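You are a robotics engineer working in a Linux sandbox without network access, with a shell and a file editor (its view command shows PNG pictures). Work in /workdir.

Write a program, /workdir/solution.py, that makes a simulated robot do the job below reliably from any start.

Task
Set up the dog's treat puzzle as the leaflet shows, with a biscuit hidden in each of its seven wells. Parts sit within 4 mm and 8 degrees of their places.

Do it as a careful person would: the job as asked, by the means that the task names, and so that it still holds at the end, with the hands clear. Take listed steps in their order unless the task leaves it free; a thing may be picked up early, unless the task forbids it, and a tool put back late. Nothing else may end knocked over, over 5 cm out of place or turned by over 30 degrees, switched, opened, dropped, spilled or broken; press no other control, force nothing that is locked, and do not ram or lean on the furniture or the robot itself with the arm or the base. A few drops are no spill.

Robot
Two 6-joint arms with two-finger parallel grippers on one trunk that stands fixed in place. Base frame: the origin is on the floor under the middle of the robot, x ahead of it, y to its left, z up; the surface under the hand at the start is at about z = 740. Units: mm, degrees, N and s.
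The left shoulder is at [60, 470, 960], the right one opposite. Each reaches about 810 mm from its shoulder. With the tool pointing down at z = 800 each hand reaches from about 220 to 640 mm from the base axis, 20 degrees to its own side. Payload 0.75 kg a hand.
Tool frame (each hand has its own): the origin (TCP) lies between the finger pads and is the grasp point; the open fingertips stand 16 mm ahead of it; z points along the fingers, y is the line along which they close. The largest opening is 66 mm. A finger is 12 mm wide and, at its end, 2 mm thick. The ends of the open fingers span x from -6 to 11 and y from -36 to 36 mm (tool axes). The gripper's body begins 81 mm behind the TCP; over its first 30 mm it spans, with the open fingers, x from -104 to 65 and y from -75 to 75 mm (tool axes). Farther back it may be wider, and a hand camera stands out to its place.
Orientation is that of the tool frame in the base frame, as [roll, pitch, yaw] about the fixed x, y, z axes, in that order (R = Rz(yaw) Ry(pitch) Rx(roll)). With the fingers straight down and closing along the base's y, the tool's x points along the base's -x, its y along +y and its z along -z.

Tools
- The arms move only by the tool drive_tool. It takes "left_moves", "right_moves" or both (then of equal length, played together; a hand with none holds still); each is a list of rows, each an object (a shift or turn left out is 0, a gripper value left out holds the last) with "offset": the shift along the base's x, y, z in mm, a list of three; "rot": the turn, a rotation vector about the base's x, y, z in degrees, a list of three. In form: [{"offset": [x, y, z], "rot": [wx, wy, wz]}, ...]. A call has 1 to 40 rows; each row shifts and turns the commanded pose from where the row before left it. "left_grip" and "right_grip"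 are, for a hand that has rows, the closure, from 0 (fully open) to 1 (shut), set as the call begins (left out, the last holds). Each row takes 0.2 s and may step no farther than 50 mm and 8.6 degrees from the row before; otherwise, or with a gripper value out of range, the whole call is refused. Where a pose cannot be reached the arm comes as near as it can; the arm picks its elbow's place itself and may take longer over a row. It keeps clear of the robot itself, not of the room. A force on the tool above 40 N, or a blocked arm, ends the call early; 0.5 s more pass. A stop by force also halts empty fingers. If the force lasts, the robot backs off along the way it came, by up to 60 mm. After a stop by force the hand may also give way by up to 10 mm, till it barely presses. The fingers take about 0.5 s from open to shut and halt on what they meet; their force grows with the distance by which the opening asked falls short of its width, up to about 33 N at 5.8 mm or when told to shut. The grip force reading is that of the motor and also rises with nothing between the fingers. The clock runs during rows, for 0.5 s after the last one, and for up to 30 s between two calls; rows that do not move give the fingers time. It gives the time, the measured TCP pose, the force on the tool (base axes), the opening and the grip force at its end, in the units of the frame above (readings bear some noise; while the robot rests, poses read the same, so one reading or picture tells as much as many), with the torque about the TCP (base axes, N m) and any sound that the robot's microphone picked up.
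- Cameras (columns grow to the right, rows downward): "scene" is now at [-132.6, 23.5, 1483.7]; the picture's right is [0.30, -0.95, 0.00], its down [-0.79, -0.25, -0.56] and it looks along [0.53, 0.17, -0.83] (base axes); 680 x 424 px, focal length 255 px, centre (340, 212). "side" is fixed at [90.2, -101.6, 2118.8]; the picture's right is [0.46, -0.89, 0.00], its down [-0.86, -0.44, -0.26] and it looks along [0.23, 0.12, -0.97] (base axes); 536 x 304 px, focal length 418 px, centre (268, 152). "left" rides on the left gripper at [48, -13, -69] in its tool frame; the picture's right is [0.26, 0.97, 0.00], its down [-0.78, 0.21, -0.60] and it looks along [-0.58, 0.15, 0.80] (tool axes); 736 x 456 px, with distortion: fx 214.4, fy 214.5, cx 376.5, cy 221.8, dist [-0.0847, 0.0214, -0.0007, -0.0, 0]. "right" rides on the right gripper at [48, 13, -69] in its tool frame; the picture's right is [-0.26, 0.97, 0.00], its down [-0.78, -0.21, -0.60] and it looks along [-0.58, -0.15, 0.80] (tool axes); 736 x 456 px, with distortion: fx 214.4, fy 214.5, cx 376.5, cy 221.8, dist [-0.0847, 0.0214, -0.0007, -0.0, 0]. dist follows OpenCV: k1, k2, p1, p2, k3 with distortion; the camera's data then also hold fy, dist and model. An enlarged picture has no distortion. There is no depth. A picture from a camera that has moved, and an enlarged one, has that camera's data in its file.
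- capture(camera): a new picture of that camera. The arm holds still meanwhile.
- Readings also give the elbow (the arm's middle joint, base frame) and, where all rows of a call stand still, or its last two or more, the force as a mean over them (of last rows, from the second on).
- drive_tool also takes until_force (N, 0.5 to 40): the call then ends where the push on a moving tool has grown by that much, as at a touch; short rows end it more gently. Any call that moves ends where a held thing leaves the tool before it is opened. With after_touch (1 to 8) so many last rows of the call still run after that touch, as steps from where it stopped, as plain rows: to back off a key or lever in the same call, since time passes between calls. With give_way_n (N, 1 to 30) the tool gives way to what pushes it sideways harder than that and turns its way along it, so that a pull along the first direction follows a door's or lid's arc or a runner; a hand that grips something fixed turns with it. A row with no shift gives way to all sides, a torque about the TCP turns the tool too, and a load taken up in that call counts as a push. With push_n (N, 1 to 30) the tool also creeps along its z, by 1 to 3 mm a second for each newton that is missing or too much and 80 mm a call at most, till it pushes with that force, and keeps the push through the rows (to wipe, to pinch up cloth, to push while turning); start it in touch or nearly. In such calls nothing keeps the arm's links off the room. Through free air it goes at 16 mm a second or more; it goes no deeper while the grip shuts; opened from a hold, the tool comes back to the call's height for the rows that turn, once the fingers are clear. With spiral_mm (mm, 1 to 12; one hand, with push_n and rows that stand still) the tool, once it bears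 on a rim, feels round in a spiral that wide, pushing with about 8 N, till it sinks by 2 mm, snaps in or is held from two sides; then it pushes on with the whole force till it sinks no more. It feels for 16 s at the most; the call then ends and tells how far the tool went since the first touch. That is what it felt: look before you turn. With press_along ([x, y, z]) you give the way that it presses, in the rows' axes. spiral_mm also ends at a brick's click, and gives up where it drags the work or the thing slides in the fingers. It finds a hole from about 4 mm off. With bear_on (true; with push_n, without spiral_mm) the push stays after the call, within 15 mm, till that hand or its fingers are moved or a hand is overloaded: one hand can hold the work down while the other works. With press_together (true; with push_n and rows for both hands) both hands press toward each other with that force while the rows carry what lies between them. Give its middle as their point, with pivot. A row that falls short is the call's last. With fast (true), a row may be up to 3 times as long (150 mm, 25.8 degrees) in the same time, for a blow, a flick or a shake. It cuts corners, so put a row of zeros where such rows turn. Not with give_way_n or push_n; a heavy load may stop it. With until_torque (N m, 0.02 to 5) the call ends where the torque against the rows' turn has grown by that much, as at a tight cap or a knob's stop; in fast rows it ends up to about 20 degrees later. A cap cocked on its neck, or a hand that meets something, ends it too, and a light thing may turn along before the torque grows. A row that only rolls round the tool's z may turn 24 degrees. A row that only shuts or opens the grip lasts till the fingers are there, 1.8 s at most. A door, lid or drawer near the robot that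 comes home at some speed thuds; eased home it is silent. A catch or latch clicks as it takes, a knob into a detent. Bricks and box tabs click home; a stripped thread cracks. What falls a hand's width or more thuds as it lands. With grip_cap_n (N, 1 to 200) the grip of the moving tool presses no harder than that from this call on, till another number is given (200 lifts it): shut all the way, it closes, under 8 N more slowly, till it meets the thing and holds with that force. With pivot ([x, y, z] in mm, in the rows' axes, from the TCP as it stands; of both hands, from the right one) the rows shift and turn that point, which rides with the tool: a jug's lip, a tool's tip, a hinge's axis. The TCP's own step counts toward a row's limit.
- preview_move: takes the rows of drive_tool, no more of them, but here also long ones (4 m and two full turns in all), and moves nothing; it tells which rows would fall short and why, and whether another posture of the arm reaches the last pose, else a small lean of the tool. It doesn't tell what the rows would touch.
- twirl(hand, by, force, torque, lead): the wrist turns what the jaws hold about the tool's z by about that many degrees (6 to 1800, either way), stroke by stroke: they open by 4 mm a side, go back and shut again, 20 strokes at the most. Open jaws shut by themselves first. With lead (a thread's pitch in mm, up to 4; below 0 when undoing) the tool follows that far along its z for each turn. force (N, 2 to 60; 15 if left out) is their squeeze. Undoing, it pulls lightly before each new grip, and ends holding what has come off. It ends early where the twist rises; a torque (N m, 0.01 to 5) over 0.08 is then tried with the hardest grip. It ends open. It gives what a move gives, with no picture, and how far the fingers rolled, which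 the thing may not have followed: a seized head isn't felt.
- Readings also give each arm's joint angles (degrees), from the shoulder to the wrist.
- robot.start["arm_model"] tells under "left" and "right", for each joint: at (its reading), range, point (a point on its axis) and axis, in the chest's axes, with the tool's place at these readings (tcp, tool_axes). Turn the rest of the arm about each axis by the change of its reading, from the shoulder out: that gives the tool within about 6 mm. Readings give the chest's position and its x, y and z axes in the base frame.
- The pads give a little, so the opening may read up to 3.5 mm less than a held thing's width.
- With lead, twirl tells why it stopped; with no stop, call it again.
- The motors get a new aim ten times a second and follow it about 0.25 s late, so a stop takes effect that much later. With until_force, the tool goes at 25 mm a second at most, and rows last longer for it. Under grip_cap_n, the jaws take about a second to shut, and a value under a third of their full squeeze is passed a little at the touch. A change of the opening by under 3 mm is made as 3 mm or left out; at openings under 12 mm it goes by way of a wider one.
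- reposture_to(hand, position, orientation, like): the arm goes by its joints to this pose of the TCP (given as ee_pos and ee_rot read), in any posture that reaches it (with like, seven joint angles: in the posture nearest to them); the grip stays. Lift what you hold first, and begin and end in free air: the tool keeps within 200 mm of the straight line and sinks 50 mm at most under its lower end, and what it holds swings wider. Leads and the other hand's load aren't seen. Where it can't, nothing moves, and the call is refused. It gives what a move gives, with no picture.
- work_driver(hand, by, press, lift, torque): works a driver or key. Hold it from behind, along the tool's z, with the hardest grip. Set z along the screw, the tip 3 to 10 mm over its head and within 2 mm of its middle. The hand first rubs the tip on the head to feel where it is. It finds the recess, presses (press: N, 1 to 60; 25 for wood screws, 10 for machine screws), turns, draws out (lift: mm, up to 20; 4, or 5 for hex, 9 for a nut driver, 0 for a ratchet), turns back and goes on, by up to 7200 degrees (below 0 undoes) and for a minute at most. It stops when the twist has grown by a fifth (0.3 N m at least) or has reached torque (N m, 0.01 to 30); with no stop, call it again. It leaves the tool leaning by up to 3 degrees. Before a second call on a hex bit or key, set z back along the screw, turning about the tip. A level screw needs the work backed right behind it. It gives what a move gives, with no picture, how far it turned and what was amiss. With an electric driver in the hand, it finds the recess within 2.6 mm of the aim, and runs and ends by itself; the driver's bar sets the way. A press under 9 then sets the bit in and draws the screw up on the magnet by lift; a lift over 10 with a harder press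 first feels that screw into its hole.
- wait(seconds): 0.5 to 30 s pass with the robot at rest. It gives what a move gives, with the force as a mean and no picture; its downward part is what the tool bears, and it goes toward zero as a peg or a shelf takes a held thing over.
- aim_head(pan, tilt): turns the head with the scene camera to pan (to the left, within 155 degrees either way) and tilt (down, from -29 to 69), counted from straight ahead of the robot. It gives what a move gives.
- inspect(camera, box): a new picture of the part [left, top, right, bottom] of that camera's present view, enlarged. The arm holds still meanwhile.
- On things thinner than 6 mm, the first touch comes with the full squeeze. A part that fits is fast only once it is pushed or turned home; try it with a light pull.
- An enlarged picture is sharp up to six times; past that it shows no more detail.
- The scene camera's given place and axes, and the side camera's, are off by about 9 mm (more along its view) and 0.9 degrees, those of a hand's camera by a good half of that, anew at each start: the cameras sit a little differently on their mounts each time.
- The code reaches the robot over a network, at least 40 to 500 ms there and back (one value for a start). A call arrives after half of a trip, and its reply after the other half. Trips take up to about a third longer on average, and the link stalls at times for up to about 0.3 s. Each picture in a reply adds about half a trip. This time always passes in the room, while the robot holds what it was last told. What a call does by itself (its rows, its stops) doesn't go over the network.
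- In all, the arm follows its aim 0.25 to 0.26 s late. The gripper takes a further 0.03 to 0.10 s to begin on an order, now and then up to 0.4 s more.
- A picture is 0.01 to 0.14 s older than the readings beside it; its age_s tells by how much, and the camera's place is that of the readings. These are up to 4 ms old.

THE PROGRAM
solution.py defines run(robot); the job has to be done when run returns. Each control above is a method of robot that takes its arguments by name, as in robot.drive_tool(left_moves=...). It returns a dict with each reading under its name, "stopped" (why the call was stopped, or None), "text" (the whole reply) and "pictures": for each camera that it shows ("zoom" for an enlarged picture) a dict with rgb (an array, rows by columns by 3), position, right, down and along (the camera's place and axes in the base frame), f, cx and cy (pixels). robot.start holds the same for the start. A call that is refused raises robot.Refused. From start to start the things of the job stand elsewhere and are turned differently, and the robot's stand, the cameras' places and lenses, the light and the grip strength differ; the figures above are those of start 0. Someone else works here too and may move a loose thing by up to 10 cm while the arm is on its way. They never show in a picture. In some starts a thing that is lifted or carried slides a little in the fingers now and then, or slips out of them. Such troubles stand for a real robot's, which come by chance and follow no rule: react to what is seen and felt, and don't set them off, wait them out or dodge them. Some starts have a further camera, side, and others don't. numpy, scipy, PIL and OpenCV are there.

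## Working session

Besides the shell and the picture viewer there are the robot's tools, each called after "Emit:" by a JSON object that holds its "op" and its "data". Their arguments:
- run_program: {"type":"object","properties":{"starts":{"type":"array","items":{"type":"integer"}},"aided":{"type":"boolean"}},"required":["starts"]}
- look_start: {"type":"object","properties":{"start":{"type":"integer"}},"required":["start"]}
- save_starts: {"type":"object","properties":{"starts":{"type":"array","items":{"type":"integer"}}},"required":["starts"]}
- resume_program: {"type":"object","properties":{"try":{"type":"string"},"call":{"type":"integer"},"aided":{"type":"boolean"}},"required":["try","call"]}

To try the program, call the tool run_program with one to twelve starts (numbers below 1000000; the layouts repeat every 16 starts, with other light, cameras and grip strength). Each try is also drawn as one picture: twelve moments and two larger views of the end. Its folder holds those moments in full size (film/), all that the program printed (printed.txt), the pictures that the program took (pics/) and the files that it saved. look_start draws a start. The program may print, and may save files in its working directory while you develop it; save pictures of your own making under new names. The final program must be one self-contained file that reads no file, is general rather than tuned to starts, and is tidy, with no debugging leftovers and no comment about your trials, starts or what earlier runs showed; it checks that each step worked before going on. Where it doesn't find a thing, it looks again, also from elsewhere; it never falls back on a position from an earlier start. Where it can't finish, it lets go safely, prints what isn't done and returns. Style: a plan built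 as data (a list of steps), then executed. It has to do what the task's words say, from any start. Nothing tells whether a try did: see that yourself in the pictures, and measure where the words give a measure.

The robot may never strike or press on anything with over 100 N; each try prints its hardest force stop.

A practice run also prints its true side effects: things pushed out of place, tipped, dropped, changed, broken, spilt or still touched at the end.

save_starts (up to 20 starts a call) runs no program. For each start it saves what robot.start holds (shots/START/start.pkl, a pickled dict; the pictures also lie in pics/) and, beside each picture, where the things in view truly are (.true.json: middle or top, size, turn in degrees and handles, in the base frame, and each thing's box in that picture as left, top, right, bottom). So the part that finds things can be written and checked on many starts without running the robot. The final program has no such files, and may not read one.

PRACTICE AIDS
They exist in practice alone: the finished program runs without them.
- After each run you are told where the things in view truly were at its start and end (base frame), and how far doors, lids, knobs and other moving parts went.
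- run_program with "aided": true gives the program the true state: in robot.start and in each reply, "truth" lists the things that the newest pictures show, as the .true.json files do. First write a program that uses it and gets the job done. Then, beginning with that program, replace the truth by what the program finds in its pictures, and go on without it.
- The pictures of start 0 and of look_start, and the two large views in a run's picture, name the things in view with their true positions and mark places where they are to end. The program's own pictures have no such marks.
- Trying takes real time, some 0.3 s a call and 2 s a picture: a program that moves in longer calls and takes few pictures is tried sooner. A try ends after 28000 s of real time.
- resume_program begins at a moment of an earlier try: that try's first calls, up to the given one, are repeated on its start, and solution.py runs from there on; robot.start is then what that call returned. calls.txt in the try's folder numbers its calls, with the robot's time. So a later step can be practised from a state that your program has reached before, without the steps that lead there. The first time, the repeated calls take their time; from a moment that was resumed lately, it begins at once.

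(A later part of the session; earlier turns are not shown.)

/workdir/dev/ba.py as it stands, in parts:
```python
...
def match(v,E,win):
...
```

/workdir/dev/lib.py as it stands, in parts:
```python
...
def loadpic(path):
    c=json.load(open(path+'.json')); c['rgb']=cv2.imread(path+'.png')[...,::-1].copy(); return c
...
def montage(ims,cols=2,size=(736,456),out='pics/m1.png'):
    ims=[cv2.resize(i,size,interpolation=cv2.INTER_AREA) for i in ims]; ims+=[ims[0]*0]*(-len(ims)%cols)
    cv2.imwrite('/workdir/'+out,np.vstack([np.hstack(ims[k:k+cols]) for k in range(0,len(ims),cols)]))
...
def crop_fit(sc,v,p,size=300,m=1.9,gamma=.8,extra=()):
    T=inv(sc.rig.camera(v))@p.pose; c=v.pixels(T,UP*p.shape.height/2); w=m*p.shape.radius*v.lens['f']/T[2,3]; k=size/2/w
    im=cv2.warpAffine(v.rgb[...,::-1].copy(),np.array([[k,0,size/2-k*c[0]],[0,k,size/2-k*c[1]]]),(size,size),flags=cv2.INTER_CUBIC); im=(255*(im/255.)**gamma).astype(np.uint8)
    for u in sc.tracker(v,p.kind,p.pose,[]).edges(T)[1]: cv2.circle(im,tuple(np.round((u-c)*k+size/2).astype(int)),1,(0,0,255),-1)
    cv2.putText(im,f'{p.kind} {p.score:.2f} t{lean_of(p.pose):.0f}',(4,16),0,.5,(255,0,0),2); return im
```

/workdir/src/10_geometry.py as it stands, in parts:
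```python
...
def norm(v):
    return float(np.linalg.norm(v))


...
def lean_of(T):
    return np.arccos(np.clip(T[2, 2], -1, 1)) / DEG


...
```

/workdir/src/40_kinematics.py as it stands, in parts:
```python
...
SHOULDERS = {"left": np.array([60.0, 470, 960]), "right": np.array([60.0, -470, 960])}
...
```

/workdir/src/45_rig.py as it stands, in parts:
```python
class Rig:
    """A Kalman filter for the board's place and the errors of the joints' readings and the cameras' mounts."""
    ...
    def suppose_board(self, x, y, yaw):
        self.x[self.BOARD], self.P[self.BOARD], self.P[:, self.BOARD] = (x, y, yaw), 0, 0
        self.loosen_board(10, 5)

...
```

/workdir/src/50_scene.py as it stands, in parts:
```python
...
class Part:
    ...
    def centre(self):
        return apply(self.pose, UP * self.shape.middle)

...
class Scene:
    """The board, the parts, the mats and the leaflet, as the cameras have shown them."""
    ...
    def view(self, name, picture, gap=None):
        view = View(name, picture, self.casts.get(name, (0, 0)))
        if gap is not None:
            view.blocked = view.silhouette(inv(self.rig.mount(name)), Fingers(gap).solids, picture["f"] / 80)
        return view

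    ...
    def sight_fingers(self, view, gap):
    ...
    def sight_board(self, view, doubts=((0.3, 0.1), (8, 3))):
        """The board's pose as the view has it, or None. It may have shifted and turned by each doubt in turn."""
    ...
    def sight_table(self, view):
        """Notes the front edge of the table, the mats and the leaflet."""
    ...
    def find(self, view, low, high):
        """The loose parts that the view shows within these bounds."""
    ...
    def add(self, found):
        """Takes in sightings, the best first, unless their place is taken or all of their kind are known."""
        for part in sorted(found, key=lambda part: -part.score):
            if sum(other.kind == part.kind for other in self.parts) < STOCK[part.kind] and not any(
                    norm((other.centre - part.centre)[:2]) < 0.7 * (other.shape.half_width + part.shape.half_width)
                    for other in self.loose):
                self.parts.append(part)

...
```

```bash
cd /workdir; cat build.sh; cat dev/hook.py; cat dev/state.py; cat dev/fresh.py; cat dev/topple.py; ls dev
```

```text
#!/bin/bash
# build.sh final | build.sh dev [PICK] [RESUME]
cd /workdir
cat src/*.py > solution.py
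if [ "$1" != final ]; then printf '\nPICK = %s\nRESUME = %s\n' "${2:-None}" "${3:-None}" >> solution.py; cat ${EXTRA:-} dev/hook.py >> solution.py; fi
python3 -c "import ast;ast.parse(open('/workdir/solution.py').read())"


# ================================================================ DEV HOOK
import pickle, time, copy, os, traceback
np.set_printoptions(precision=1, suppress=True, linewidth=200)
DEV = dict(calls=0, truth=None, events=[], ctl=[], t=0.0, file=None)
def _log(*a):
    if DEV['file'] is None: DEV['file'] = open('dev.txt', 'w')
    print(f"[{DEV['calls']}]", *a, file=DEV['file'], flush=True)
class _Robot:
    def __init__(self, robot):
        self._r, self.start, self.Refused = robot, robot.start, robot.Refused
    def __getattr__(self, name):
        f = getattr(self._r, name)
        def call(**kw):
            DEV['calls'] += 1
            r = f(**kw)
            if 'time_s' in r and name != 'capture': DEV.setdefault('raw', []).append((DEV['calls'], name, kw, {k: v for k, v in r.items() if k not in ('pictures', 'truth')}))
            if r.get('truth'): DEV['truth'] = r['truth']
            DEV['t'] = r.get('time_s', DEV['t']); DEV['reply'] = r
            if r.get('stopped') or 'reach' in r['text'] or 'sound' in r['text'].lower() or 'heard' in r['text'].lower(): _log('REPLY', name, r.get('stopped'), r['text'][:400].replace('\n', ' | '))
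            return r
        return call
def _kind(t): return [k for k in ('biscuit', 'blue', 'red', 'yellow', 'bone', 'green', 'orange', 'board', '') if k in t['name']][0]
def _true(scene, part):
    tr = DEV['truth'] or []
    b = [t for t in tr if _kind(t) == 'board']
    if b: DEV['B'] = pose(b[0]['centre'][:2] + [740], rot_z(b[0]['yaw']))
    c = [t for t in tr if _kind(t) == part.kind]
    if not c or 'B' not in DEV: return ''
    mine = apply(inv(scene.rig.board) @ part.pose, UP * part.shape.height / 2)
    t = min(c, key=lambda t: norm(apply(inv(DEV['B']), t['centre']) - mine))
    return f"true {apply(inv(DEV['B']), t['centre']) - UP * part.shape.height / 2} tilt {t['tilt']}" + (f" yaw {wrap(t['yaw'] - yaw_of(DEV['B']), 180):.0f}" if part.shape.period else '')
def _desc(scene, part):
    T = inv(scene.rig.board) @ part.pose
    return f"{part.kind} {part.score:.2f} at {T[:3, 3]} lean {lean_of(T):.1f} yaw {wrap(yaw_of(T), 180):.1f}"
def _wrap(cls, name):
    def deco(g):
        f = getattr(cls, name)
        setattr(cls, name, lambda self, *a, **k: g(f, self, *a, **k))
    return deco
@_wrap(Scene, 'view')
def _(f, self, *a, **k):
    v = f(self, *a, **k); v.call = DEV['calls']
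    if 'job' in DEV: DEV.setdefault('looks', {})[v.call] = copy.deepcopy(_state(DEV['job'], False))
    return v
@_wrap(Job, 'work')
def _(f, self): DEV['job'] = self; return f(self)
@_wrap(Job, 'note_failure')
def _(f, self): _log('NOTE failure'); return f(self)
@_wrap(Scene, 'examine_tumbled')
def _(f, self, view, *a, **k):
    DEV['quiet'] = True; p = f(self, view, *a, **k); DEV['quiet'] = False
    if view.name != 'scene': _log('  tumbled', _desc(self, p), _true(self, p)); DEV['events'].append((view.call, view.name, p.kind, inv(self.rig.camera(view)) @ p.pose, p.score))
    return p
@_wrap(Job, 'check_wells')
def _(f, self, view):
    n = len(self.scene.parts); f(self, view)
    for p in self.scene.parts[n:]: _log('WELL filled', p.seat[:2, 3])
@_wrap(Scene, 'track')
def _(f, self, view, *a, **k):
    p = f(self, view, *a, **k)
    if DEV.get('quiet'): return p
    _log('  track', _desc(self, p), _true(self, p))
    DEV['events'].append((view.call, view.name, p.kind, inv(self.rig.camera(view)) @ p.pose, p.score)); return p
@_wrap(Scene, 'find')
def _(f, self, view, *a, **k):
    F = f(self, view, *a, **k)
    for p in F:
        DEV['events'].append((view.call, view.name, p.kind, inv(self.rig.camera(view)) @ p.pose, p.score))
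        if view.name != 'scene': _log('  found', _desc(self, p), _true(self, p))
    return F
@_wrap(Scene, 'sight_board')
def _(f, self, view, *a, **k):
    before = inv(self.rig.camera(view)) @ self.rig.board
    B = f(self, view, *a, **k)
    if B is None: _log('  board NOT SEEN', DEV['bfit'])
    else:
        T = inv(self.rig.camera(view)) @ B; DEV['events'].append((view.call, view.name, 'board', T, 1))
        _log('  board', DEV['bfit'], 'off', motion_of(inv(before) @ T) / np.repeat([DEG, 1], 3), 'rest', motion_of(inv(self.rig.board) @ B) / np.repeat([DEG, 1], 3))
    return B
@_wrap(Arm, 'move')
def _(f, self, goal, *a, **k):
    d0 = difference(goal, self.tool); f(self, goal, *a, **k)
    _log('  move', self.side, d0, '->', difference(self.tool, goal), 'F', np.array(DEV['reply'][self.side + '_wrist_force']))
@_wrap(Arm, 'follow')
def _(f, self, *s, **k):
    f(self, *s, **k); _log('  follow', self.side, s[-1][-1][:3, 3], '->', difference(self.tool, s[-1][-1]), 'q', self.q.round())
@_wrap(Arm, 'drive')
def _(f, self, s, *a, **k):
    before = (self.q, self.aim.copy(), self.way.copy(), self.trim.copy()); f(self, s, *a, **k)
    DEV['ctl'].append((DEV['calls'], self.side, *before, s[-1][-1], self.q, self.aim.copy(), self.way.copy(), k.get('free', True), len(s)))
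@_wrap(Arm, 'set_gap')
def _(f, self, gap, **k):
    t = self.tool; f(self, gap, **k); _log('  gap', gap, '->', self.gap, 'force', DEV['reply'][self.side + '_gripper_force'], 'moved', difference(self.tool, t)[:3])
@_wrap(Arm, 'reposture')
def _(f, self, T):
    f(self, T); _log('reposture', self.aim - self.q, DEV['reply']['text'][:200].replace('\n', ' | '))
@_wrap(Job, 'take')
def _(f, self, part, leg, *a):
    _log('TAKE', _desc(self.scene, part), leg.side, 'tilt', leg.grip and leg.grip.tilt, f'cost {leg.cost:.1f}', 'final', leg.final); r = f(self, part, leg, *a)
    _log('TOOK', r and (r.side, r.grip.tilt, int(r.azimuth), round(float(r.cost), 1), r.final)); return r
@_wrap(Job, 'fit')
def _(f, self, *a):
    n = DEV['calls']; r = f(self, *a); _log('FIT', self.load.part.kind, r, DEV['calls'] - n); return r
@_wrap(Job, 'sight_seat')
def _(f, self, view, board, part, *a):
    f(self, view, board, part, *a); _log('SEAT', part.kind, None if part.seat is None else (part.seat[:2, 3], round(lean_of(part.seat))))
@_wrap(Job, 'review')
def _(f, self):
    f(self); _log('REVIEW', [str(s) for s in self.undone])
@_wrap(Setback, '__init__')
def _(f, self, *a):
    f(self, *a); _log('SETBACK', *a)
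@_wrap(Tracker, 'search')
def _(f, self, *a, **k):
    r = f(self, *a, **k)
    if isinstance(self.shape, Board): DEV['bfit'] = f'{r.match:.2f}/{r.count}'
    return r
@_wrap(Job, 'survey')
def _(f, self, *a):
    f(self, *a); _log('SURVEY', len(self.scene.parts), 'front', self.scene.front, [(p.kind[:3], round(float(p.score), 2)) for p in self.scene.loose])
    for p in self.scene.loose:
        if lean_of(p.pose) > 25: _log('  TUMBLED', _desc(self.scene, p), _true(self.scene, p))
def _state(job, mats=True):
    return dict(rig=job.rig.__dict__, scene={k: v if mats or k != 'mats' else np.packbits(v) for k, v in job.scene.__dict__.items() if k not in ('rig', 'parts')}, parts=[(p.kind, p.pose, p.score, p.seat) for p in job.scene.parts],
                arms={s: {k: v for k, v in a.__dict__.items() if k not in ('robot', 'rig')} for s, a in job.arms.items()}, out=job.out and job.out.side, calls=DEV['calls'])
def _stepper(name):
    @_wrap(Job, name)
    def _(f, self, step):
        pickle.dump(_state(self), open(f"state{DEV['calls']}.pkl", 'wb'))
        _log('STEP', self.plan.index(step), step, f"t {DEV['t']:.0f} cpu {time.process_time():.0f} real {time.time() - DEV['t0']:.0f}"); return f(self, step)
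_stepper('put'); _stepper('slide')
_run = run
def run(robot):
    DEV['t0'] = time.time()
    if RESUME:
        st = pickle.load(open(RESUME, 'rb')); DEV['calls'] = st['calls']
        def init(self, robot, plan):
            self.robot, self.plan, self.load, self.rig = robot, plan, None, Rig.__new__(Rig); self.rig.__dict__.update(st['rig']); self.scene = Scene(self.rig); self.scene.__dict__.update(st['scene'])
            self.scene.parts = [Part(*p) for p in st['parts']]; self.arms = {s: Arm.__new__(Arm) for s in SHOULDERS}
            for s, a in self.arms.items(): a.__dict__.update(st['arms'][s], robot=robot, rig=self.rig)
            self.setbacks = (Setback, robot.Refused)
            self.out, self.uncalibrated = st['out'] and self.arms[st['out']], []
        Job.__init__, Job.prepare = init, lambda self: None
        stock = Job.take_stock
        def first(self): Job.take_stock = stock
        Job.take_stock = first
    if PICK is not None:
        plan2 = [s for i, s in enumerate(leaflet_plan()) if i in PICK]; globals()['leaflet_plan'] = lambda: plan2
    try: _run(_Robot(robot))
    except Exception: _log(traceback.format_exc()); print(traceback.format_exc()[-600:])
    _log('END', f"t {DEV['t']:.0f} cpu {time.process_time():.0f} real {time.time() - DEV['t0']:.0f}")
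    pickle.dump(DEV.get('raw'), open('raw.pkl', 'wb')); pickle.dump(DEV.get('looks', {}), open('looks.pkl', 'wb'))
    pickle.dump((DEV['events'], DEV['ctl']), open('events.pkl', 'wb'))
from lib import *
def make_state(st):
    rig=Rig.__new__(Rig); rig.__dict__.update(st['rig']); sc=Scene(rig); sc.__dict__.update(st['scene']); sc.parts=[Part(*p) for p in st['parts']]
    if sc.mats.ndim==1: sh=grid(*AREA,2).shape[:2]; sc.mats=np.unpackbits(sc.mats)[:sh[0]*sh[1]].reshape(sh)>0
    return rig,sc
def load_state(path): return make_state(pickle.load(open(path,'rb')))

_plain = run
def run(robot):
    robot.start = dict(robot.wait(seconds=0.5), pictures={s: robot.capture(camera=s)["pictures"][s] for s in SHOULDERS})
    _plain(robot)

# ================================================================ DEV: drop parts on purpose
TOPPLE = [("green", 100), ("orange", 100), None, ("green", 178), None]
def _topple(job, kind, lean):
    best = []
    for part in [p for p in job.scene.loose if p.kind == kind and (lean_of(p.pose) > 60) == (lean > 170) and not getattr(p, 'used', 0)]:
        pl = Planner(job.scene, part)
        for side, shoulder in SHOULDERS.items():
            outward = unit((part.centre - shoulder) * (1, 1, 0))
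            spots = pl.spots(part, shoulder + 460 * outward)[:3]
            for grip in (RIGHTING_GRIPS if lean > 170 else GRIPS)[part.shape]:
                if part.shape is BONE and grip.width < 20: continue
                tools = part.pose @ grip.tool(AZIMUTHS)
                take = grip.costs + pl.costs(side, tools, grip.wide) + (lean > 170) * (tools[:, 2, 1] / 0.12) ** 2
                az = AZIMUTHS[take.argmin()]
                if take.min() > 25: continue
                for sign, (cramped, spot), h in itertools.product((-1, 1), spots, (2, 25, 50)):
                    targets = laid(part.shape, spot[:3, 3] + UP * h, rot_z(AZIMUTHS) @ rot_y(sign * lean) @ rot_z(-az))
                    c = take.min() + pl.costs(side, targets @ grip.tool(az), grip.loose) + 3 * cramped + h / 8
                    best.append((Leg(c.min(), side, grip, az, targets[c.argmin()], False), part))
    if not best: return _log('TOPPLE none', kind)
    leg, part = min(best, key=lambda x: x[0].cost)
    _log('TOPPLE', kind, lean, leg.cost, leg.side, leg.grip.tilt, Part(kind, leg.target).bottom)
    if leg.cost > 35: return
    route = Planner.route; Planner.route = lambda *a: leg
    try:
        for _ in range(2):
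            if job.take(part, leg, None): break
        else: return
    finally: Planner.route = route
    job.set_down(leg.target @ inv(job.load.held), Part(kind, leg.target).bottom); part.used = 1
_stock = Job.take_stock
def _first_stock(self):
    Job.take_stock = _stock; _stock(self); kinds = set()
    for todo in TOPPLE:
        if todo is None:
            self.scene.fallen |= kinds; self.scene.failures.clear(); _stock(self); continue
        kinds.add(todo[0])
        try: _topple(self, *todo)
        except Setback: self.clear_hands()
Job.take_stock = _first_stock
ba.py
ba1.py
ba2.py
bench.py
ctl.py
ctl2.py
edit.py
exp0.py
exp2.py
exp3.py
exp4.py
far.py
fing.py
fm_left.png
fm_right.png
fresh.py
hook.py
kin.pkl
kin.py
kinerr.py
kinerr2.py
kinerr3.py
lag.py
layout.py
lib.py
measure.py
measure2.py
mounts.pkl
offc.py
old_arm.py
partfit.py
parts.pkl
peek.py
plantest.py
raw.py
reach.py
rep.py
replay.py
rigs.pkl
shapefit.py
show.py
sq
state.py
strip.py
summ.py
surv.py
survtest.py
t1.py
t10.py
t11.py
t12.py
t121.py
t13.py
t14.py
t15.py
t16.py
t17.py
t18.py
t2.py
t3.py
t4.py
t5.py
t6.py
t7.py
t8.py
t9.py
topple.py
waytest.py
wells.py
```

Emit:
{"op": "save_starts", "data": {"starts": [138]}}

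```text
shots/138: start.pkl, pics/000_scene.true.json, pics/000_right.true.json, pics/000_left.true.json, pics/000_side.true.json
```

```bash
cd /workdir; cat dev/lib.py; cat src/60_planner.py; sed -n 1,60p dev/t121.py
```

```text
import glob,pickle,json,sys,os,time
for _f in sorted(glob.glob('/workdir/src/*.py')): exec(compile(open(_f).read(),_f,'exec'))
np.set_printoptions(precision=2,suppress=True,linewidth=170)
def loadpic(path):
    c=json.load(open(path+'.json')); c['rgb']=cv2.imread(path+'.png')[...,::-1].copy(); return c
def overlay(tr,T,im=None,col=(0,0,255)):
    im=tr.view.rgb[...,::-1].copy() if im is None else im
    for u in tr.edges(T)[1]: cv2.circle(im,tuple(np.round(u).astype(int)),1,col,-1)
    return im
def montage(ims,cols=2,size=(736,456),out='pics/m1.png'):
    ims=[cv2.resize(i,size,interpolation=cv2.INTER_AREA) for i in ims]; ims+=[ims[0]*0]*(-len(ims)%cols)
    cv2.imwrite('/workdir/'+out,np.vstack([np.hstack(ims[k:k+cols]) for k in range(0,len(ims),cols)]))
def truth(s):
    th={}
    for f in glob.glob(f'/workdir/shots/{s%16}/pics/*.true.json'):
        for t in json.load(open(f))['things']: th[(t['name'],tuple(t['centre']))]=t
    return list(th.values())
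def true_board(s):
    t=[t for t in truth(s) if 'board' in t['name']][0]; return pose(t['centre'][:2]+[740],rot_z(t['yaw']))
def load_rig(s,st):
    rig=Rig(st); rig.x,rig.P,rig.mounts,rig.tints=pickle.load(open('/workdir/dev/rigs.pkl','rb'))[s]; return rig
def kind_of(t):
    return [k for k in('biscuit','blue','red','yellow','bone','green','orange','board') if k in t['name']][0]
def tpose(t,W=np.eye(4)): return W@pose(t['centre'][:2]+[t['foot_top_z'][0]],rot_z(t['yaw'] or 0))
def crop_fit(sc,v,p,size=300,m=1.9,gamma=.8,extra=()):
    T=inv(sc.rig.camera(v))@p.pose; c=v.pixels(T,UP*p.shape.height/2); w=m*p.shape.radius*v.lens['f']/T[2,3]; k=size/2/w
    im=cv2.warpAffine(v.rgb[...,::-1].copy(),np.array([[k,0,size/2-k*c[0]],[0,k,size/2-k*c[1]]]),(size,size),flags=cv2.INTER_CUBIC); im=(255*(im/255.)**gamma).astype(np.uint8)
    for u in sc.tracker(v,p.kind,p.pose,[]).edges(T)[1]: cv2.circle(im,tuple(np.round((u-c)*k+size/2).astype(int)),1,(0,0,255),-1)
    cv2.putText(im,f'{p.kind} {p.score:.2f} t{lean_of(p.pose):.0f}',(4,16),0,.5,(255,0,0),2); return im
# ---------------------------------------------------------------- choosing grips and ways

AZIMUTHS = np.arange(0, 360, 10)
SAFE_COST = 80
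JOINT_LOW, JOINT_HIGH = np.array([-150, -60, 32, -100, 15, -130]), np.array([150, 70, 150, 100, 115, 130])


@dataclass(frozen=True)
class Grip:
    """One way to hold a shape, from any azimuth in its axes or only from those listed."""

    tilt: float
    height: float       # of the fingers' ends
    width: float
    force: float
    azimuths: tuple = ()
    beyond: float = 0.0     # how far the ends reach past the shape's axis
    penalty: float = 0.0

    @property
    def wide(self):
        return min(self.width + 17, FULL_GAP)

    @property
    def loose(self):
        return min(self.width + 7, FULL_GAP)

    def tool(self, azimuth):
        ends = rot_z(azimuth) @ [self.beyond, 0, self.height]
        return pose(ends, tool_axes(azimuth, self.tilt)) @ pose(-Fingers.END)

    @property
    def costs(self):
        return np.where(np.isin(AZIMUTHS, self.azimuths or AZIMUTHS), self.penalty, np.inf)


TILTS = (-20, -10, 0, 5, 10, 15, 20, 25, 30, 35, 40, 45, 50)


def from_above(height, width, force, azimuths=(), reach=0.0, penalty=0.0, most=50):
    return [Grip(tilt, height + 0.06 * abs(tilt), width, force, azimuths, reach * tilt, penalty + (tilt / 25) ** 2)
            for tilt in TILTS if tilt <= most]


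def from_all_round(height, width, force, azimuths=()):
    return [Grip(tilt, height - 3 * np.cos(tilt * DEG), width, force, azimuths, 3 * np.sin(tilt * DEG))
            for tilt in range(-175, 180, 10)]


GRIPS = {BISCUIT: from_above(7.5, 26, 6), CUP: from_above(26, 40, 8), COVER: from_above(13, 20, 20),
         BONE: [*from_above(18, 12, 20, (90, 270), 0.16, most=25),          # by its shaft
                *from_above(17, 48, 20, (0, 180), penalty=2),               # by its ends
                *from_above(5.5, 53, 20, (90, 270), -0.2, penalty=8)]}      # by its plate, for when it lies far off
RIGHTING_GRIPS = {BISCUIT: from_all_round(7.5, 26, 6), CUP: from_all_round(23, 40, 8),
                  COVER: from_all_round(2.3, 56, 15, (0, 180)) + from_all_round(2.3, 53, 15, (90, 270)),
                  BONE: from_all_round(7, 56, 15, (0, 180)) + from_all_round(7, 53, 15, (90, 270))}


@lru_cache
def hand_points(gap):
    """Points all over the fingers, the camera and the front of the gripper's body, in the tool's axes."""
    points = []
    for solid in Fingers(gap).solids:
        ends = solid[np.array(list(itertools.combinations(range(len(solid)), 2)))]
        inner = np.vstack([solid, *np.linspace(ends[:, 0], ends[:, 1], 9)])
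        points.append(distinct(inner, 5 if solid[:, 2].max() > 0 else 14, 60))
    body = np.mgrid[-116:70:9j, -80:80:8j, -77:-78:1j].reshape(3, -1).T
    side = np.mgrid[70:71:1j, -80:80:8j, -100:-160:3j].reshape(3, -1).T
    camera = np.mgrid[40:66:2j, -30:30:4j, -60:-61:1j].reshape(3, -1).T
    return np.vstack([*points, body, side, camera])


def strain(side, tools):
    """How awkward these poses are for the arm; infinite beyond its reach."""
    q = joints(side, tools)
    cost = 0.5 * (q[..., 5] / 80) ** 2 + 0.5 * (q[..., 3] / 50) ** 2
    cost += 1.5 * (np.clip(56 - q[..., 2], 0, None) / 16) ** 3 + (np.clip(35 - q[..., 4], 0, None) / 15) ** 2
    cost += (np.clip(q[..., 1] - 63, 0, None) / 4) ** 2
    return np.where(((q > JOINT_LOW) & (q < JOINT_HIGH)).all(-1), cost, np.inf)


@dataclass
class Leg:
    """A part's way in one hand."""

    cost: float
    side: str = None
    grip: Grip = None
    azimuth: float = 0.0    # of the grip, in the part's axes
    target: np.ndarray = None
    final: bool = False

    @property
    def safe(self):
        return self.cost < SAFE_COST


class Planner:
    """A map of how high everything but one part stands, and the choices that follow from it."""

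    MARGINS = ((1, 0, 8.0), (4, 2, 0.4), (10, 5, 0.12))     # sideways, upward, cost of each mm within them

    def __init__(self, scene, without=None):
        self.scene, self.places = scene, grid(*AREA, 2)
        local = apply(inv(scene.rig.board), at_height(self.places, TABLE))
        z = TABLE + np.maximum(MAT_HEIGHT * scene.mats, Board.height(local[..., 0], local[..., 1]))
        z[self.places[..., 0] < PLATFORM_FRONT] = PLATFORM_TOP
        self.bare = (np.abs(local[..., :2]) > Board.HALF).any(2) & (self.places[..., 0] > scene.front)
        for part in scene.without(without):
            for points in (apply(part.pose, solid) for solid in part.shape.solids):
                under = footprint(points, 2)
                z[under], self.bare[under] = np.maximum(z[under], points[:, 2].max()), False
        if len(scene.leaflet):
            foot, slope, under = scene.leaflet[0], scene.leaflet[2] - scene.leaflet[0], footprint(scene.leaflet, 2)
            z[under] = TABLE + slope[2] * np.clip((self.places[under] - foot[:2]) @ slope[:2] / norm(slope[:2]) ** 2, 0, 1)
            self.bare[under] = False
        self.maps = [cv2.dilate(np.float32(z), cv2.getStructuringElement(cv2.MORPH_ELLIPSE, (aside | 1,) * 2)) + up
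                     for aside, up, _ in self.MARGINS]

    def depths(self, tools, points):
        """For each margin and each pose: how far the points sink into things."""
        points = apply(tools, points)
        at = cells(points, 2)
        return np.array([(heights[at] - points[..., 2]).max(1) for heights in self.maps])

    def costs(self, side, tools, gap):
        cost = strain(side, tools)
        near = np.isfinite(cost)
        if near.any():
            cost[near] += np.array(self.MARGINS)[:, 2] @ np.clip(self.depths(tools[near], hand_points(gap)), 0, 15)
        for failed in self.scene.failures:
            cost += 4 * np.exp(-np.square(difference(tools, failed) / (60, 60, 200, 35, 35, 35)).sum(1))
        return cost

    def table(self, side, shape, T, taking):
        """The cost of each grip and azimuth for taking or leaving a part at this pose."""
        return np.array([self.costs(side, T @ grip.tool(AZIMUTHS), grip.wide if taking else grip.loose) for grip in GRIPS[shape]])

    def spots(self, part, near=None):
        """Flat free places near that point, or else within both arms' reach, with the cost of being cramped or near the edge."""
        edge = grown(self.scene.mats, 3) & ~grown(self.scene.mats, -3)
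        room = 2 * cv2.distanceTransform(np.uint8(self.bare & ~edge), cv2.DIST_L2, 5) - part.shape.radius
        cramped = (np.clip(22 - room, 0, None) / 10) ** 2 + np.clip(self.scene.front + 100 - self.places[..., 0], 0, None) / 50
        far = np.max([np.linalg.norm(self.places - shoulder[:2], axis=2) for shoulder in SHOULDERS.values()], 0)
        remote = (np.clip(far - 570, 0, None) if near is None else np.linalg.norm(self.places - near[:2], axis=2)) / 40
        ranked = self.places[room > 2][np.argsort((cramped + remote)[room > 2])[:20000]]
        return [(cramped[cells(place, 2)], pose(at_height(place, self.scene.floor(part.shape, place))))
                for place in distinct(ranked, 24, 12)]

    def route(self, part, target):
        """The first leg of the part's best way to the target: straight there, or to where it can be taken anew."""
        if lean_of(part.pose) > 33:
            return self.righting(part)
        shape, count = part.shape, len(AZIMUTHS)
        own = np.array([grip.costs for grip in GRIPS[shape]])
        every = np.arange(count)
        alike = every[::shape.period * count // 360 or 1]

        def turns(table, steps):
            return np.array([np.roll(table, -k, 1) for k in steps])

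        def leg(side, costs, steps, place, final):
            k, row, column = np.unravel_index(costs.argmin(), costs.shape)
            return Leg(costs.min(), side, GRIPS[shape][row], AZIMUTHS[column], spun(place, AZIMUTHS[steps[k]]), final)

        take = {side: own + self.table(side, shape, part.pose, True) for side in SHOULDERS}
        leave = {side: turns(self.table(side, shape, target, False), alike) for side in SHOULDERS}
        legs = [leg(side, take[side] + leave[side], alike, target, True) for side in SHOULDERS]
        for near, good_enough in ((None, 2.5), (part.centre + 60 * inward(part.centre), 14)):
            for cramped, spot in self.spots(part, near) if min(leg.cost for leg in legs) > good_enough else ():
                there = {side: turns(self.table(side, shape, spot, True), every) for side in SHOULDERS}
                onward = np.min([(there[side] + own + leave[side].min(0)).min((1, 2)) for side in SHOULDERS], 0)
                extra = cramped + 2 + np.minimum(onward, 20)
                legs += [leg(side, take[side] + there[side] + extra[:, None, None], every, spot, False) for side in SHOULDERS]
        return min(legs, key=lambda leg: leg.cost)

    def righting(self, part):
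        """A leg that leaves a tumbled part nearly upright, or else turned partway, or else only easier to get at."""
        shape, lean, legs = part.shape, lean_of(part.pose), []
        for side, shoulder in SHOULDERS.items():
            outward = unit((part.centre - shoulder) * (1, 1, 0))
            # A hand tilts inward best near its shoulder and outward best far from it; a part left lying is turned to suit.
            spots = [(*spot, facing * outward) for reach, facing in ((400, -1), (600, 1))
                     for spot in self.spots(part, shoulder + reach * outward)[:2]]
            for grip in RIGHTING_GRIPS[shape]:
                tools = part.pose @ grip.tool(AZIMUTHS)
                take = grip.costs + self.costs(side, tools, grip.wide) + (tools[:, 2, 1] / 0.12) ** 2
                azimuth = AZIMUTHS[take.argmin()]
                leans = {left: (4 * left / shape.tipping) ** 2 for left in range(0, int(0.85 * shape.tipping), 5)}
                leans.update({rest: 22 for rest, towards in shape.rests
                              if rest < lean - 35 and (not shape.period or towards == azimuth % shape.period)})
                leans[lean] = 34
                for left, sign, (cramped, spot, facing) in itertools.product(leans, (-1, 1), spots):
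                    if take.min() < 60 and abs(wrap(grip.tilt - sign * left)) <= 55:
                        targets = laid(shape, spot[:3, 3], rot_z(AZIMUTHS) @ rot_y(sign * left) @ rot_z(-azimuth))
                        costs = take.min() + self.costs(side, targets @ grip.tool(azimuth), grip.loose) + cramped + leans[left]
                        costs += 3 * (left > shape.tipping) * targets[:, :3, 2] @ facing
                        legs.append(Leg(costs.min(), side, grip, azimuth, targets[costs.argmin()], False))
        return min(legs, key=lambda leg: leg.cost, default=Leg(np.inf))

    def way(self, side, start, goal, points, least=0, ramp=0.0):
        """Up, across and down: stretches of poses that keep the points clear of everything.

        A long way is at least so high. With a ramp the way stays low, and rises at that slope only where it must."""
        ends = joints(side, np.array([start, goal]))
        share = np.linspace(0, 1, int(np.abs(ends[1] - ends[0]).max()) + 3)
        level = forward(side, ends[0] + share[:, None] * (ends[1] - ends[0]))
        level[:, 2, 3] = start[2, 3] + share * (goal[2, 3] - start[2, 3])
        bow = unit((SHOULDERS[side] - level[:, :3, 3]) * (1, 1, 0)) * np.sin(np.pi * share)[:, None]
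        least = TABLE + least * (norm((goal - start)[:2, 3]) > 60) - (points @ level[:, 2, :3].T).min()
        ways = []
        for bend in (0, 60, 120):
            across = pose(bend * bow) @ level
            heights = np.maximum(across[:, 2, 3] + self.depths(across, points)[-1] + 10, least)
            apart = np.linalg.norm(across[:, None, :2, 3] - across[:, :2, 3], axis=2)
            across[:, 2, 3] = np.maximum(across[:, 2, 3], (heights - ramp * np.clip(apart - 20, 0, None)).max(1))
            ways.append((heights.max() + 0.5 * bend, across))
        across = min(ways, key=lambda way: way[0])[1]
        return line(start, across[0]), across, line(across[-1], goal)


from lib import *
st=pickle.load(open('shots/121/start.pkl','rb')); d='runs/025_start121/pics/'
rig=Rig(st); sc=Scene(rig)
for side in SHOULDERS: sc.sight_fingers(sc.view(side,st['pictures'][side]),66)
B=true_board(121); rig.suppose_board(B[0,3],B[1,3],yaw_of(B))
print(sc.sight_board(sc.view('scene',loadpic(d+'006_zoom'))) is not None)
sc.sight_table(sc.view('scene',loadpic(d+'008_scene')))
for n in ['015_left','018_left','021_left','024_left','029_right','032_right','035_right','038_right']:
    v=sc.view(n[4:],loadpic(d+n),66); sc.sight_fingers(v,66); B=sc.sight_board(v)
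    T=inv(rig.camera(v))@B; deck=v.silhouette(T,[box(125,83,26,27)])&~v.blocked
    print(n,'deck tint',np.median(v.tint[deck],0)+sc.casts[v.name])
print(sc.casts)
if __name__=='__main__':
  ims=[]
  for n in ['080_left','098_left','115_left','132_left','150_left']:
    v=sc.view('left',loadpic(d+n),43)
    F=sc.find(v,np.array([250,-60]),np.array([370,60])); print(n,[(p.kind,p.pose[:3,3].round(),round(p.score,2)) for p in F])
    p=max((sc.examine(v,'biscuit',np.array([x,y,740.]),[]) for x in (310,325) for y in (-5,10)),key=lambda p:p.score)
    T=inv(rig.camera(v))@p.pose; ins=v.silhouette(T,BISCUIT.clear,-1); ring=v.silhouette(T,BISCUIT.clear,14)&~v.silhouette(T,BISCUIT.clear,4)
    print('  ',p.pose[:3,3].round(),round(p.score,2),'fill',v.coloured(['biscuit','dot'])[ins].mean().round(2),'in',np.median(v.tint[ins],0),'out',np.median(v.tint[ring],0),Counter(np.array(list(TINTS))[v.labels[ins]].tolist()).most_common(4))
    ims.append(crop_fit(sc,v,p))
  montage(ims,5,(240,240))
```

```bash
cd /workdir; cat > dev/t138.py <<'EOF'
from lib import *
st=pickle.load(open('shots/138/start.pkl','rb')); d='runs/035_start138/pics/'
rig=Rig(st); sc=Scene(rig)
for side in SHOULDERS: sc.sight_fingers(sc.view(side,st['pictures'][side]),66)
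rig.suppose_board(452,-7,-91)
print(sc.sight_board(sc.view('scene',loadpic(d+'006_zoom'))) is not None)
sc.sight_table(sc.view('scene',loadpic(d+'008_scene')))
names=sorted(os.path.basename(f)[:-4] for f in glob.glob(d+'*.png'))
for n in [n for n in names if n[4:] in SHOULDERS][2:10]:
    v=sc.view(n[4:],loadpic(d+n),66); sc.sight_fingers(v,66); print(n,sc.sight_board(v) is not None,end=' ')
sc.fallen.add('green')
if __name__=='__main__':
  ims=[]
  for n,c in [('399_zoom',(610,-170)),('402_right',(610,-170)),('417_right',(610,-170)),('432_right',(610,-170)),('447_right',(610,-170)),('462_right',(610,-170)),('475_right',(440,-280)),('478_right',(440,-280)),('480_right',(440,-280)),('495_right',(440,-280))]:
    v=sc.view('scene',loadpic(d+n)) if 'zoom' in n else sc.view('right',loadpic(d+n),57)
    seen=[]; ex=Scene.examine_tumbled; e0=Scene.examine
    def spy(self,*a): p=ex(self,*a); seen.append(p); return p
    def spy0(self,*a):
        p=e0(self,*a)
        if p.kind=='green': print('    upright',a[2],round(p.score,2))
        return p
    Scene.examine_tumbled=spy; Scene.examine=spy0
    F=sc.find(v,np.array(c)-100,np.array(c)+100); Scene.examine_tumbled=ex; Scene.examine=e0
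    print(n,[(p.kind,p.centre.round(),round(p.score,2)) for p in F if p.kind=='green'],'| tumbled',[(p.centre.round(),round(lean_of(p.pose)),round(p.bottom),round(p.score,2)) for p in seen])
    ims.append(crop_fit(sc,v,max(seen,key=lambda p:p.score),m=2.4) if seen else np.zeros((300,300,3),np.uint8))
  montage(ims,5,(280,280))
EOF
python3 dev/t138.py
```

```text
True
015_left True 018_left True 021_left True 024_left True 029_right True 032_right True 035_right True 038_right True     upright [ 602. -184.  740.] 0.26
399_zoom [('green', array([ 620., -183.,  759.]), np.float64(0.69))] | tumbled [(array([ 620., -183.,  759.]), 96, 739, np.float64(0.69))]
    upright [ 610. -188.  740.] 0.4
402_right [('green', array([ 619., -183.,  756.]), np.float64(0.69))] | tumbled [(array([ 619., -183.,  756.]), 95, 735, np.float64(0.69))]
    upright [ 610. -188.  740.] 0.4
417_right [] | tumbled [(array([ 619., -183.,  755.]), 95, 735, np.float64(0.67))]
    upright [ 610. -188.  740.] 0.39
432_right [] | tumbled [(array([ 618., -183.,  755.]), 95, 735, np.float64(0.64))]
    upright [ 618. -178.  740.] 0.35
447_right [] | tumbled [(array([ 617., -184.,  756.]), 89, 733, np.float64(0.66))]
    upright [ 612. -196.  740.] 0.4
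462_right [('green', array([ 618., -184.,  756.]), np.float64(0.78))] | tumbled [(array([ 618., -184.,  756.]), 95, 736, np.float64(0.78))]
    upright [ 422. -258.  747.] 0.46
475_right [('green', array([ 418., -264.,  768.]), np.float32(0.46))] | tumbled [(array([ 416., -262.,  763.]), 87, 740, np.float64(0.66))]
    upright [ 418. -264.  747.] 0.34
478_right [('green', array([ 415., -262.,  763.]), np.float64(0.73))] | tumbled [(array([ 415., -262.,  763.]), 94, 742, np.float64(0.73))]
    upright [ 422. -264.  747.] 0.32
480_right [] | tumbled [(array([ 416., -261.,  764.]), 86, 740, np.float64(0.67))]
    upright [ 422. -262.  747.] 0.22
495_right [('green', array([ 415., -263.,  762.]), np.float64(0.76))] | tumbled [(array([ 415., -263.,  762.]), 95, 741, np.float64(0.76))]
```

View /workdir/pics/m1.png

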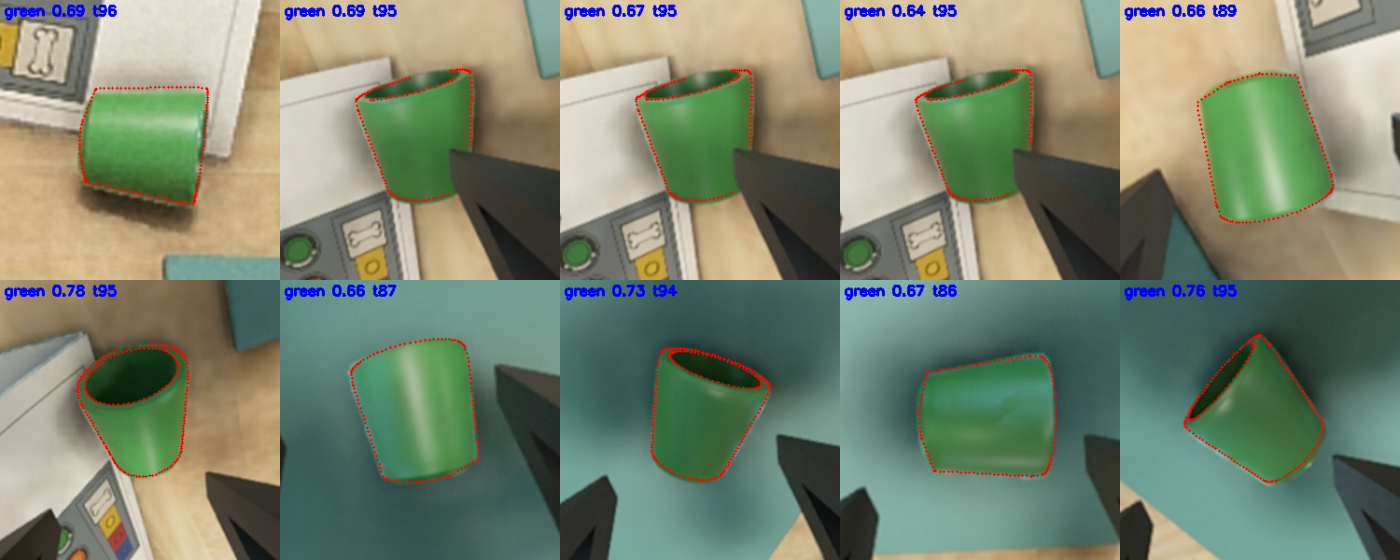

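```bash
cd /workdir; python3 - <<'EOF'
import re,glob,numpy as np,collections
rows=collections.defaultdict(list)
for f in sorted(glob.glob('/workdir/runs/0*/dev.txt')):
    run=f.split('/')[-2]
    for l in open(f):
        m=re.match(r'\[(\d+)\]\s+tumbled (\w+) ([\d.]+) at \[(.*?)\] lean ([\d.]+).*true \[(.*?)\] tilt ([\d.]+)',l)
        if m:
            at=np.array(m[4].split(),float); tr=np.array(m[6].split(),float)
            d=np.linalg.norm(at[:2]-tr[:2]); ok=d<40 and abs(float(m[5])-float(m[7]))<25
            rows[(m[2],'right' if ok else 'wrong-near' if d<40 else 'wrong-far')].append((float(m[3]),run,m[1],float(m[5]),float(m[7])))
for k,v in sorted(rows.items()):
    v.sort(reverse=k[1]!='right'); print(k,len(v),[(s,r[:3]+r[9:],c,int(a),int(b)) for s,r,c,a,b in v[:7]])
EOF
grep -n "not where\|TUMBLED\|tumbled\|found" runs/034_start6/dev.txt | head -50 | cut -c1-200
```

```text
('biscuit', 'right') 5 [(0.83, '02111', '174', 74, 67), (0.83, '02111', '92', 84, 76), (0.85, '02111', '137', 51, 57), (0.88, '02111', '90', 88, 76), (0.91, '02111', '172', 87, 67)]
('biscuit', 'wrong-far') 2 [(0.08, '0320', '193', 90, 0), (0.03, '0320', '202', 89, 0)]
('biscuit', 'wrong-near') 4 [(0.66, '02111', '146', 77, 37), (0.51, '02111', '139', 88, 57), (0.37, '0320', '234', 91, 0), (0.34, '0320', '554', 89, 0)]
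('green', 'wrong-near') 3 [(0.4, '0346', '177', 93, 0), (0.39, '0346', '64', 96, 0), (0.39, '0346', '64', 96, 0)]
26:[30] SETBACK the green cup is not where it was
35:[38]   found orange 0.91 at [-230.1  -15.9    7.6] lean 0.1 yaw 85.5 true [-229.7  -17.     6.5] tilt 0
56:[62]   TUMBLED green 0.69 at [-457.   224.5   21. ] lean 91.2 yaw -62.0 true [-466.3  241.1   -0.5] tilt 0
60:[64]   tumbled green 0.39 at [-497.   245.2   21.8] lean 96.7 yaw 43.3 true [-466.3  241.1   -0.5] tilt 0
61:[64]   tumbled green 0.39 at [-497.   245.2   21.8] lean 96.7 yaw 43.3 true [-466.3  241.1   -0.5] tilt 0
62:[64] SETBACK the green cup is not where it was
70:[77]   TUMBLED green 0.70 at [-456.9  224.5   21.1] lean 91.4 yaw -62.3 true [-466.3  241.1   -0.5] tilt 0
74:[79]   found green 0.88 at [205.1 -28.    6.8] lean 0.1 yaw 85.5 true [206.6 -27.5   6.5] tilt 0
90:[97]   TUMBLED green 0.70 at [-456.7  224.7   21.1] lean 91.5 yaw -63.7 true [-466.3  241.1   -0.5] tilt 0
94:[99]   found green 0.80 at [177.2 -35.7   6.9] lean 0.1 yaw 85.5 true [178.  -34.5   6.5] tilt 0
111:[113]   found biscuit 0.91 at [  52.5 -154.1   -1.4] lean 0.0 yaw 85.5 true [  52.4 -154.    -0.5] tilt 0
112:[113]   found green 0.75 at [  -6.  -132.3   -1.2] lean 0.1 yaw 85.5 true [  -6.3 -132.9   -0.5] tilt 0
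138:[128]   found yellow 0.72 at [-201.9 -109.8    6.7] lean 0.1 yaw 19.6 true [-201.2 -110.2    6.5] tilt 0 yaw 19
139:[128]   found orange 0.82 at [-179.2  -38.9    6.2] lean 0.2 yaw 85.5 true [-179.2  -39.6    6.5] tilt 0
173:[148]   found biscuit 0.89 at [253.1 -90.    6.4] lean 0.0 yaw 85.5 true [255.3 -90.    6.5] tilt 0
174:[148]   found orange 0.83 at [ 266.6 -162.3    7.9] lean 0.1 yaw 85.5 true [ 268.4 -161.1    6.5] tilt 0
201:[164]   found green 0.80 at [-466.7  242.4   -0. ] lean 0.1 yaw 85.6 true [-466.3  241.1   -0.5] tilt 0
219:[177]   tumbled green 0.40 at [ -20.7 -115.2   16.7] lean 93.3 yaw -44.5 true [  -4.1 -130.    -0.5] tilt 0
220:[177]   found biscuit 0.93 at [  51.3 -153.    -2. ] lean 3.7 yaw 85.6 true [  52.4 -154.    -0.5] tilt 0
221:[177]   found green 0.65 at [  -6.3 -128.7   -2.4] lean 0.0 yaw 85.6 true [  -4.1 -130.    -0.5] tilt 0
```

```bash
cd /workdir; cat dev/show.py; sed -n 1,40p dev/bench.py; ls runs/*/looks.pkl; sed -n 55,64p runs/034_start6/dev.txt | cut -c1-220
```

```text
"""show.py run:call ... -> pics/m1.png, crops round the last tracked part of each call"""
from state import *
import re
from functools import lru_cache
@lru_cache(4)
def run_data(d):
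    caps=[int(l.split()[0]) for l in open(d+'/calls.txt') if 'capture' in l or 'inspect' in l]
    pics=sorted((f for f in glob.glob(d+'/pics/*.png') if '/000_' not in f),key=lambda f:int(os.path.basename(f).split('_')[0]))
    return dict(zip(caps[len(caps)-len(pics):],pics)),pickle.load(open(d+'/events.pkl','rb'))[0],{r[0]:r[3] for r in pickle.load(open(d+'/raw.pkl','rb'))}
@lru_cache(2)
def looks_of(d): return pickle.load(open(d+'/looks.pkl','rb')) if os.path.exists(d+'/looks.pkl') else {}
def view_at(d,call):
    pics,ev,raw=run_data(d); f=pics[call]; name=f[:-4].split('_')[-1].replace('zoom','scene')
    looks=looks_of(d)
    if call in looks: rig,sc=make_state(pickle.loads(pickle.dumps(looks[call])))
    else: rig,sc=load_state(d+'/state%d.pkl'%max([n for n in (int(g.split('state')[1][:-4]) for g in glob.glob(d+'/state*.pkl')) if n<=call] or [27]))
    r=raw[max(n for n in raw if n<call)]; v=sc.view(name,loadpic(f[:-4]),r[name+'_finger_gap'] if name!='scene' else None)
    if name!='scene': v.given=read_pose(r,name)@rig.mounts[name]
    return sc,v,[e for e in ev if e[0]==call]
if __name__=='__main__':
    ims=[]
    for a in sys.argv[1:]:
        d,call,*k=a.split(':'); d='runs/'+d; sc,v,ev=view_at(d,int(call)); ev=[e for e in ev if e[2]!='board']
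        if k==['w'] or not ev: ims.append(cv2.resize(v.rgb[...,::-1],(484,300))[:,92:392].copy()); continue
        e=ev[int(k[0]) if k else -1]; ims.append(crop_fit(sc,v,Part(e[2],sc.rig.camera(v)@e[3],e[4])))
    montage(ims,min(len(ims),4),(300,300))
"""cases of logged hand views with truth; bench(kinds) prints errors per phase"""
from show import *
num=r'\[\s*(-?[\d.]+)\s+(-?[\d.]+)\s+(-?[\d.]+)\s*\]'
pat=re.compile(r'\[(\d+)\]\s+track (\w+) ([\d.]+) at '+num+r' lean ([\d.]+) yaw (-?[\d.]+)(?: true '+num+r' tilt (\d+))?')
def cases(dirs):
    out=[]
    for d in dirs:
        L=open(d+'/dev.txt').read().split('\n'); held=False; seen=set()
        for i,l in enumerate(L):
            if 'TOOK (' in l: held=True
            if re.search(r' gap [1-9]|SETBACK',l): held=False
            m=pat.match(l)
            if not m or not m[9] or int(m[1]) in seen: continue
            seen.add(int(m[1])); true=np.array([float(m[k]) for k in (9,10,11)])-[0,0,.5]
            on=abs(true[0])<130 and abs(true[1])<88
            out.append(dict(d=d,call=int(m[1]),kind=m[2],true=true,tilt=int(m[12]),phase=('held' if held else 'seat' if on else 'pick')+('' if on or not held else '-table')))
    return out
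def setup(c):
    sc,v,ev=view_at(c['d'],c['call'])
    if v.name=='scene': return None
    B=[b for b in ev if b[2]=='board']; e=[e for e in ev if e[2]==c['kind']][-1]
    W=sc.rig.board@inv(B[-1][3]) if B else sc.rig.camera(v)
    sc.rig.camera=lambda view: W
    P=inv(sc.rig.board)@W@e[3]; h=KINDS[c['kind']].shape.height/2
    if c['tilt']<=2: P=pose(P[:3,3],rot_z(yaw_of(P)))
    P[:3,3]+=c['true']+UP*h-apply(P,UP*h)
    return sc,v,sc.rig.board@P
def bench(C,cov=lambda c:spread((3,3,3 if KINDS[c['kind']].shape.period else .01),2.5),worst=4,save=None):
    rng=np.random.default_rng(1); R=[]
    for c in C:
        s=setup(c)
        if s is None: continue
        sc,v,P=s; g=P@motion(rng.normal(size=6)*np.sqrt(np.diag(cov(c)))*.6)
        others=[p for p in sc.placed if norm((p.pose-P)[:3,3])>10]
        p=sc.track(v,c['kind'],g,cov(c),others); h=p.shape.height/2
        e=apply(inv(sc.rig.board)@p.pose,UP*h)-apply(inv(sc.rig.board)@P,UP*h)
        R.append((c,p.score,e,lean_of(p.pose)-c['tilt'],crop_fit(sc,v,p)))
    for key in sorted({(r[0]['kind'],r[0]['phase']) for r in R}):
        S=[r for r in R if (r[0]['kind'],r[0]['phase'])==key]; E=np.array([r[2] for r in S]); s=np.array([r[1] for r in S]); l=np.array([r[3] for r in S])
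        print(f"{key[0]:8}{key[1]:11}{len(S):4} score {s.mean():.2f} min {s.min():.2f} err {E.mean(0).round(1)} sd {E.std(0).round(1)} max {np.linalg.norm(E[:,:2],axis=1).max():.1f} lean {l.mean():.1f} max {np.abs(l).max():.1f}")
runs/014_start10/looks.pkl
runs/014_start11/looks.pkl
runs/014_start12/looks.pkl
runs/014_start13/looks.pkl
runs/014_start14/looks.pkl
runs/014_start15/looks.pkl
runs/014_start8/looks.pkl
runs/014_start9/looks.pkl
runs/015_start14/looks.pkl
runs/015_start9/looks.pkl
runs/016_start14/looks.pkl
runs/016_start9/looks.pkl
runs/017_start9/looks.pkl
runs/018_start14/looks.pkl
runs/019_start9/looks.pkl
runs/020_start11/looks.pkl
runs/020_start8/looks.pkl
runs/021_start11/looks.pkl
runs/022_start9/looks.pkl
runs/030_start116/looks.pkl
runs/031_start116/looks.pkl
runs/032_start0/looks.pkl
runs/032_start13/looks.pkl
runs/033_start10/looks.pkl
runs/033_start15/looks.pkl
runs/033_start4/looks.pkl
runs/034_start13/looks.pkl
runs/034_start6/looks.pkl
[62] SURVEY 15 front 248.0 [('red', 0.96), ('blu', 0.92), ('bon', 0.91), ('gre', 0.83), ('bis', 0.82), ('bis', 0.82), ('bis', 0.81), ('yel', 0.81), ('bis', 0.79), ('ora', 0.79), ('bis', 0.79), ('ora', 0.78), ('bis', 0.78
[62]   TUMBLED green 0.69 at [-457.   224.5   21. ] lean 91.2 yaw -62.0 true [-466.3  241.1   -0.5] tilt 0
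[62] TOPPLE green 178 1.8836261397845766 left 135 742.0
[62] TAKE green 0.69 at [-457.   224.5   21. ] lean 91.2 yaw -62.0 left tilt 135 cost 1.9 final False
[63]   follow left [678.  463.3 817.4] -> [-1.  -0.9 -0.9  0.2  0.2 -0.2] q [-10.  46.  78.  57.  33. -81.]
[64]   tumbled green 0.39 at [-497.   245.2   21.8] lean 96.7 yaw 43.3 true [-466.3  241.1   -0.5] tilt 0
[64]   tumbled green 0.39 at [-497.   245.2   21.8] lean 96.7 yaw 43.3 true [-466.3  241.1   -0.5] tilt 0
[64] SETBACK the green cup is not where it was
[65]   gap 64.0 -> 64.0 force 0.0 moved [-1.  -0.9 -2.8]
[66]   follow left [676.  461.5 850. ] -> [-1.  -0.5  0.7 -0.2  0.   0.1] q [-10.  42.  78.  52.  36. -76.]
```

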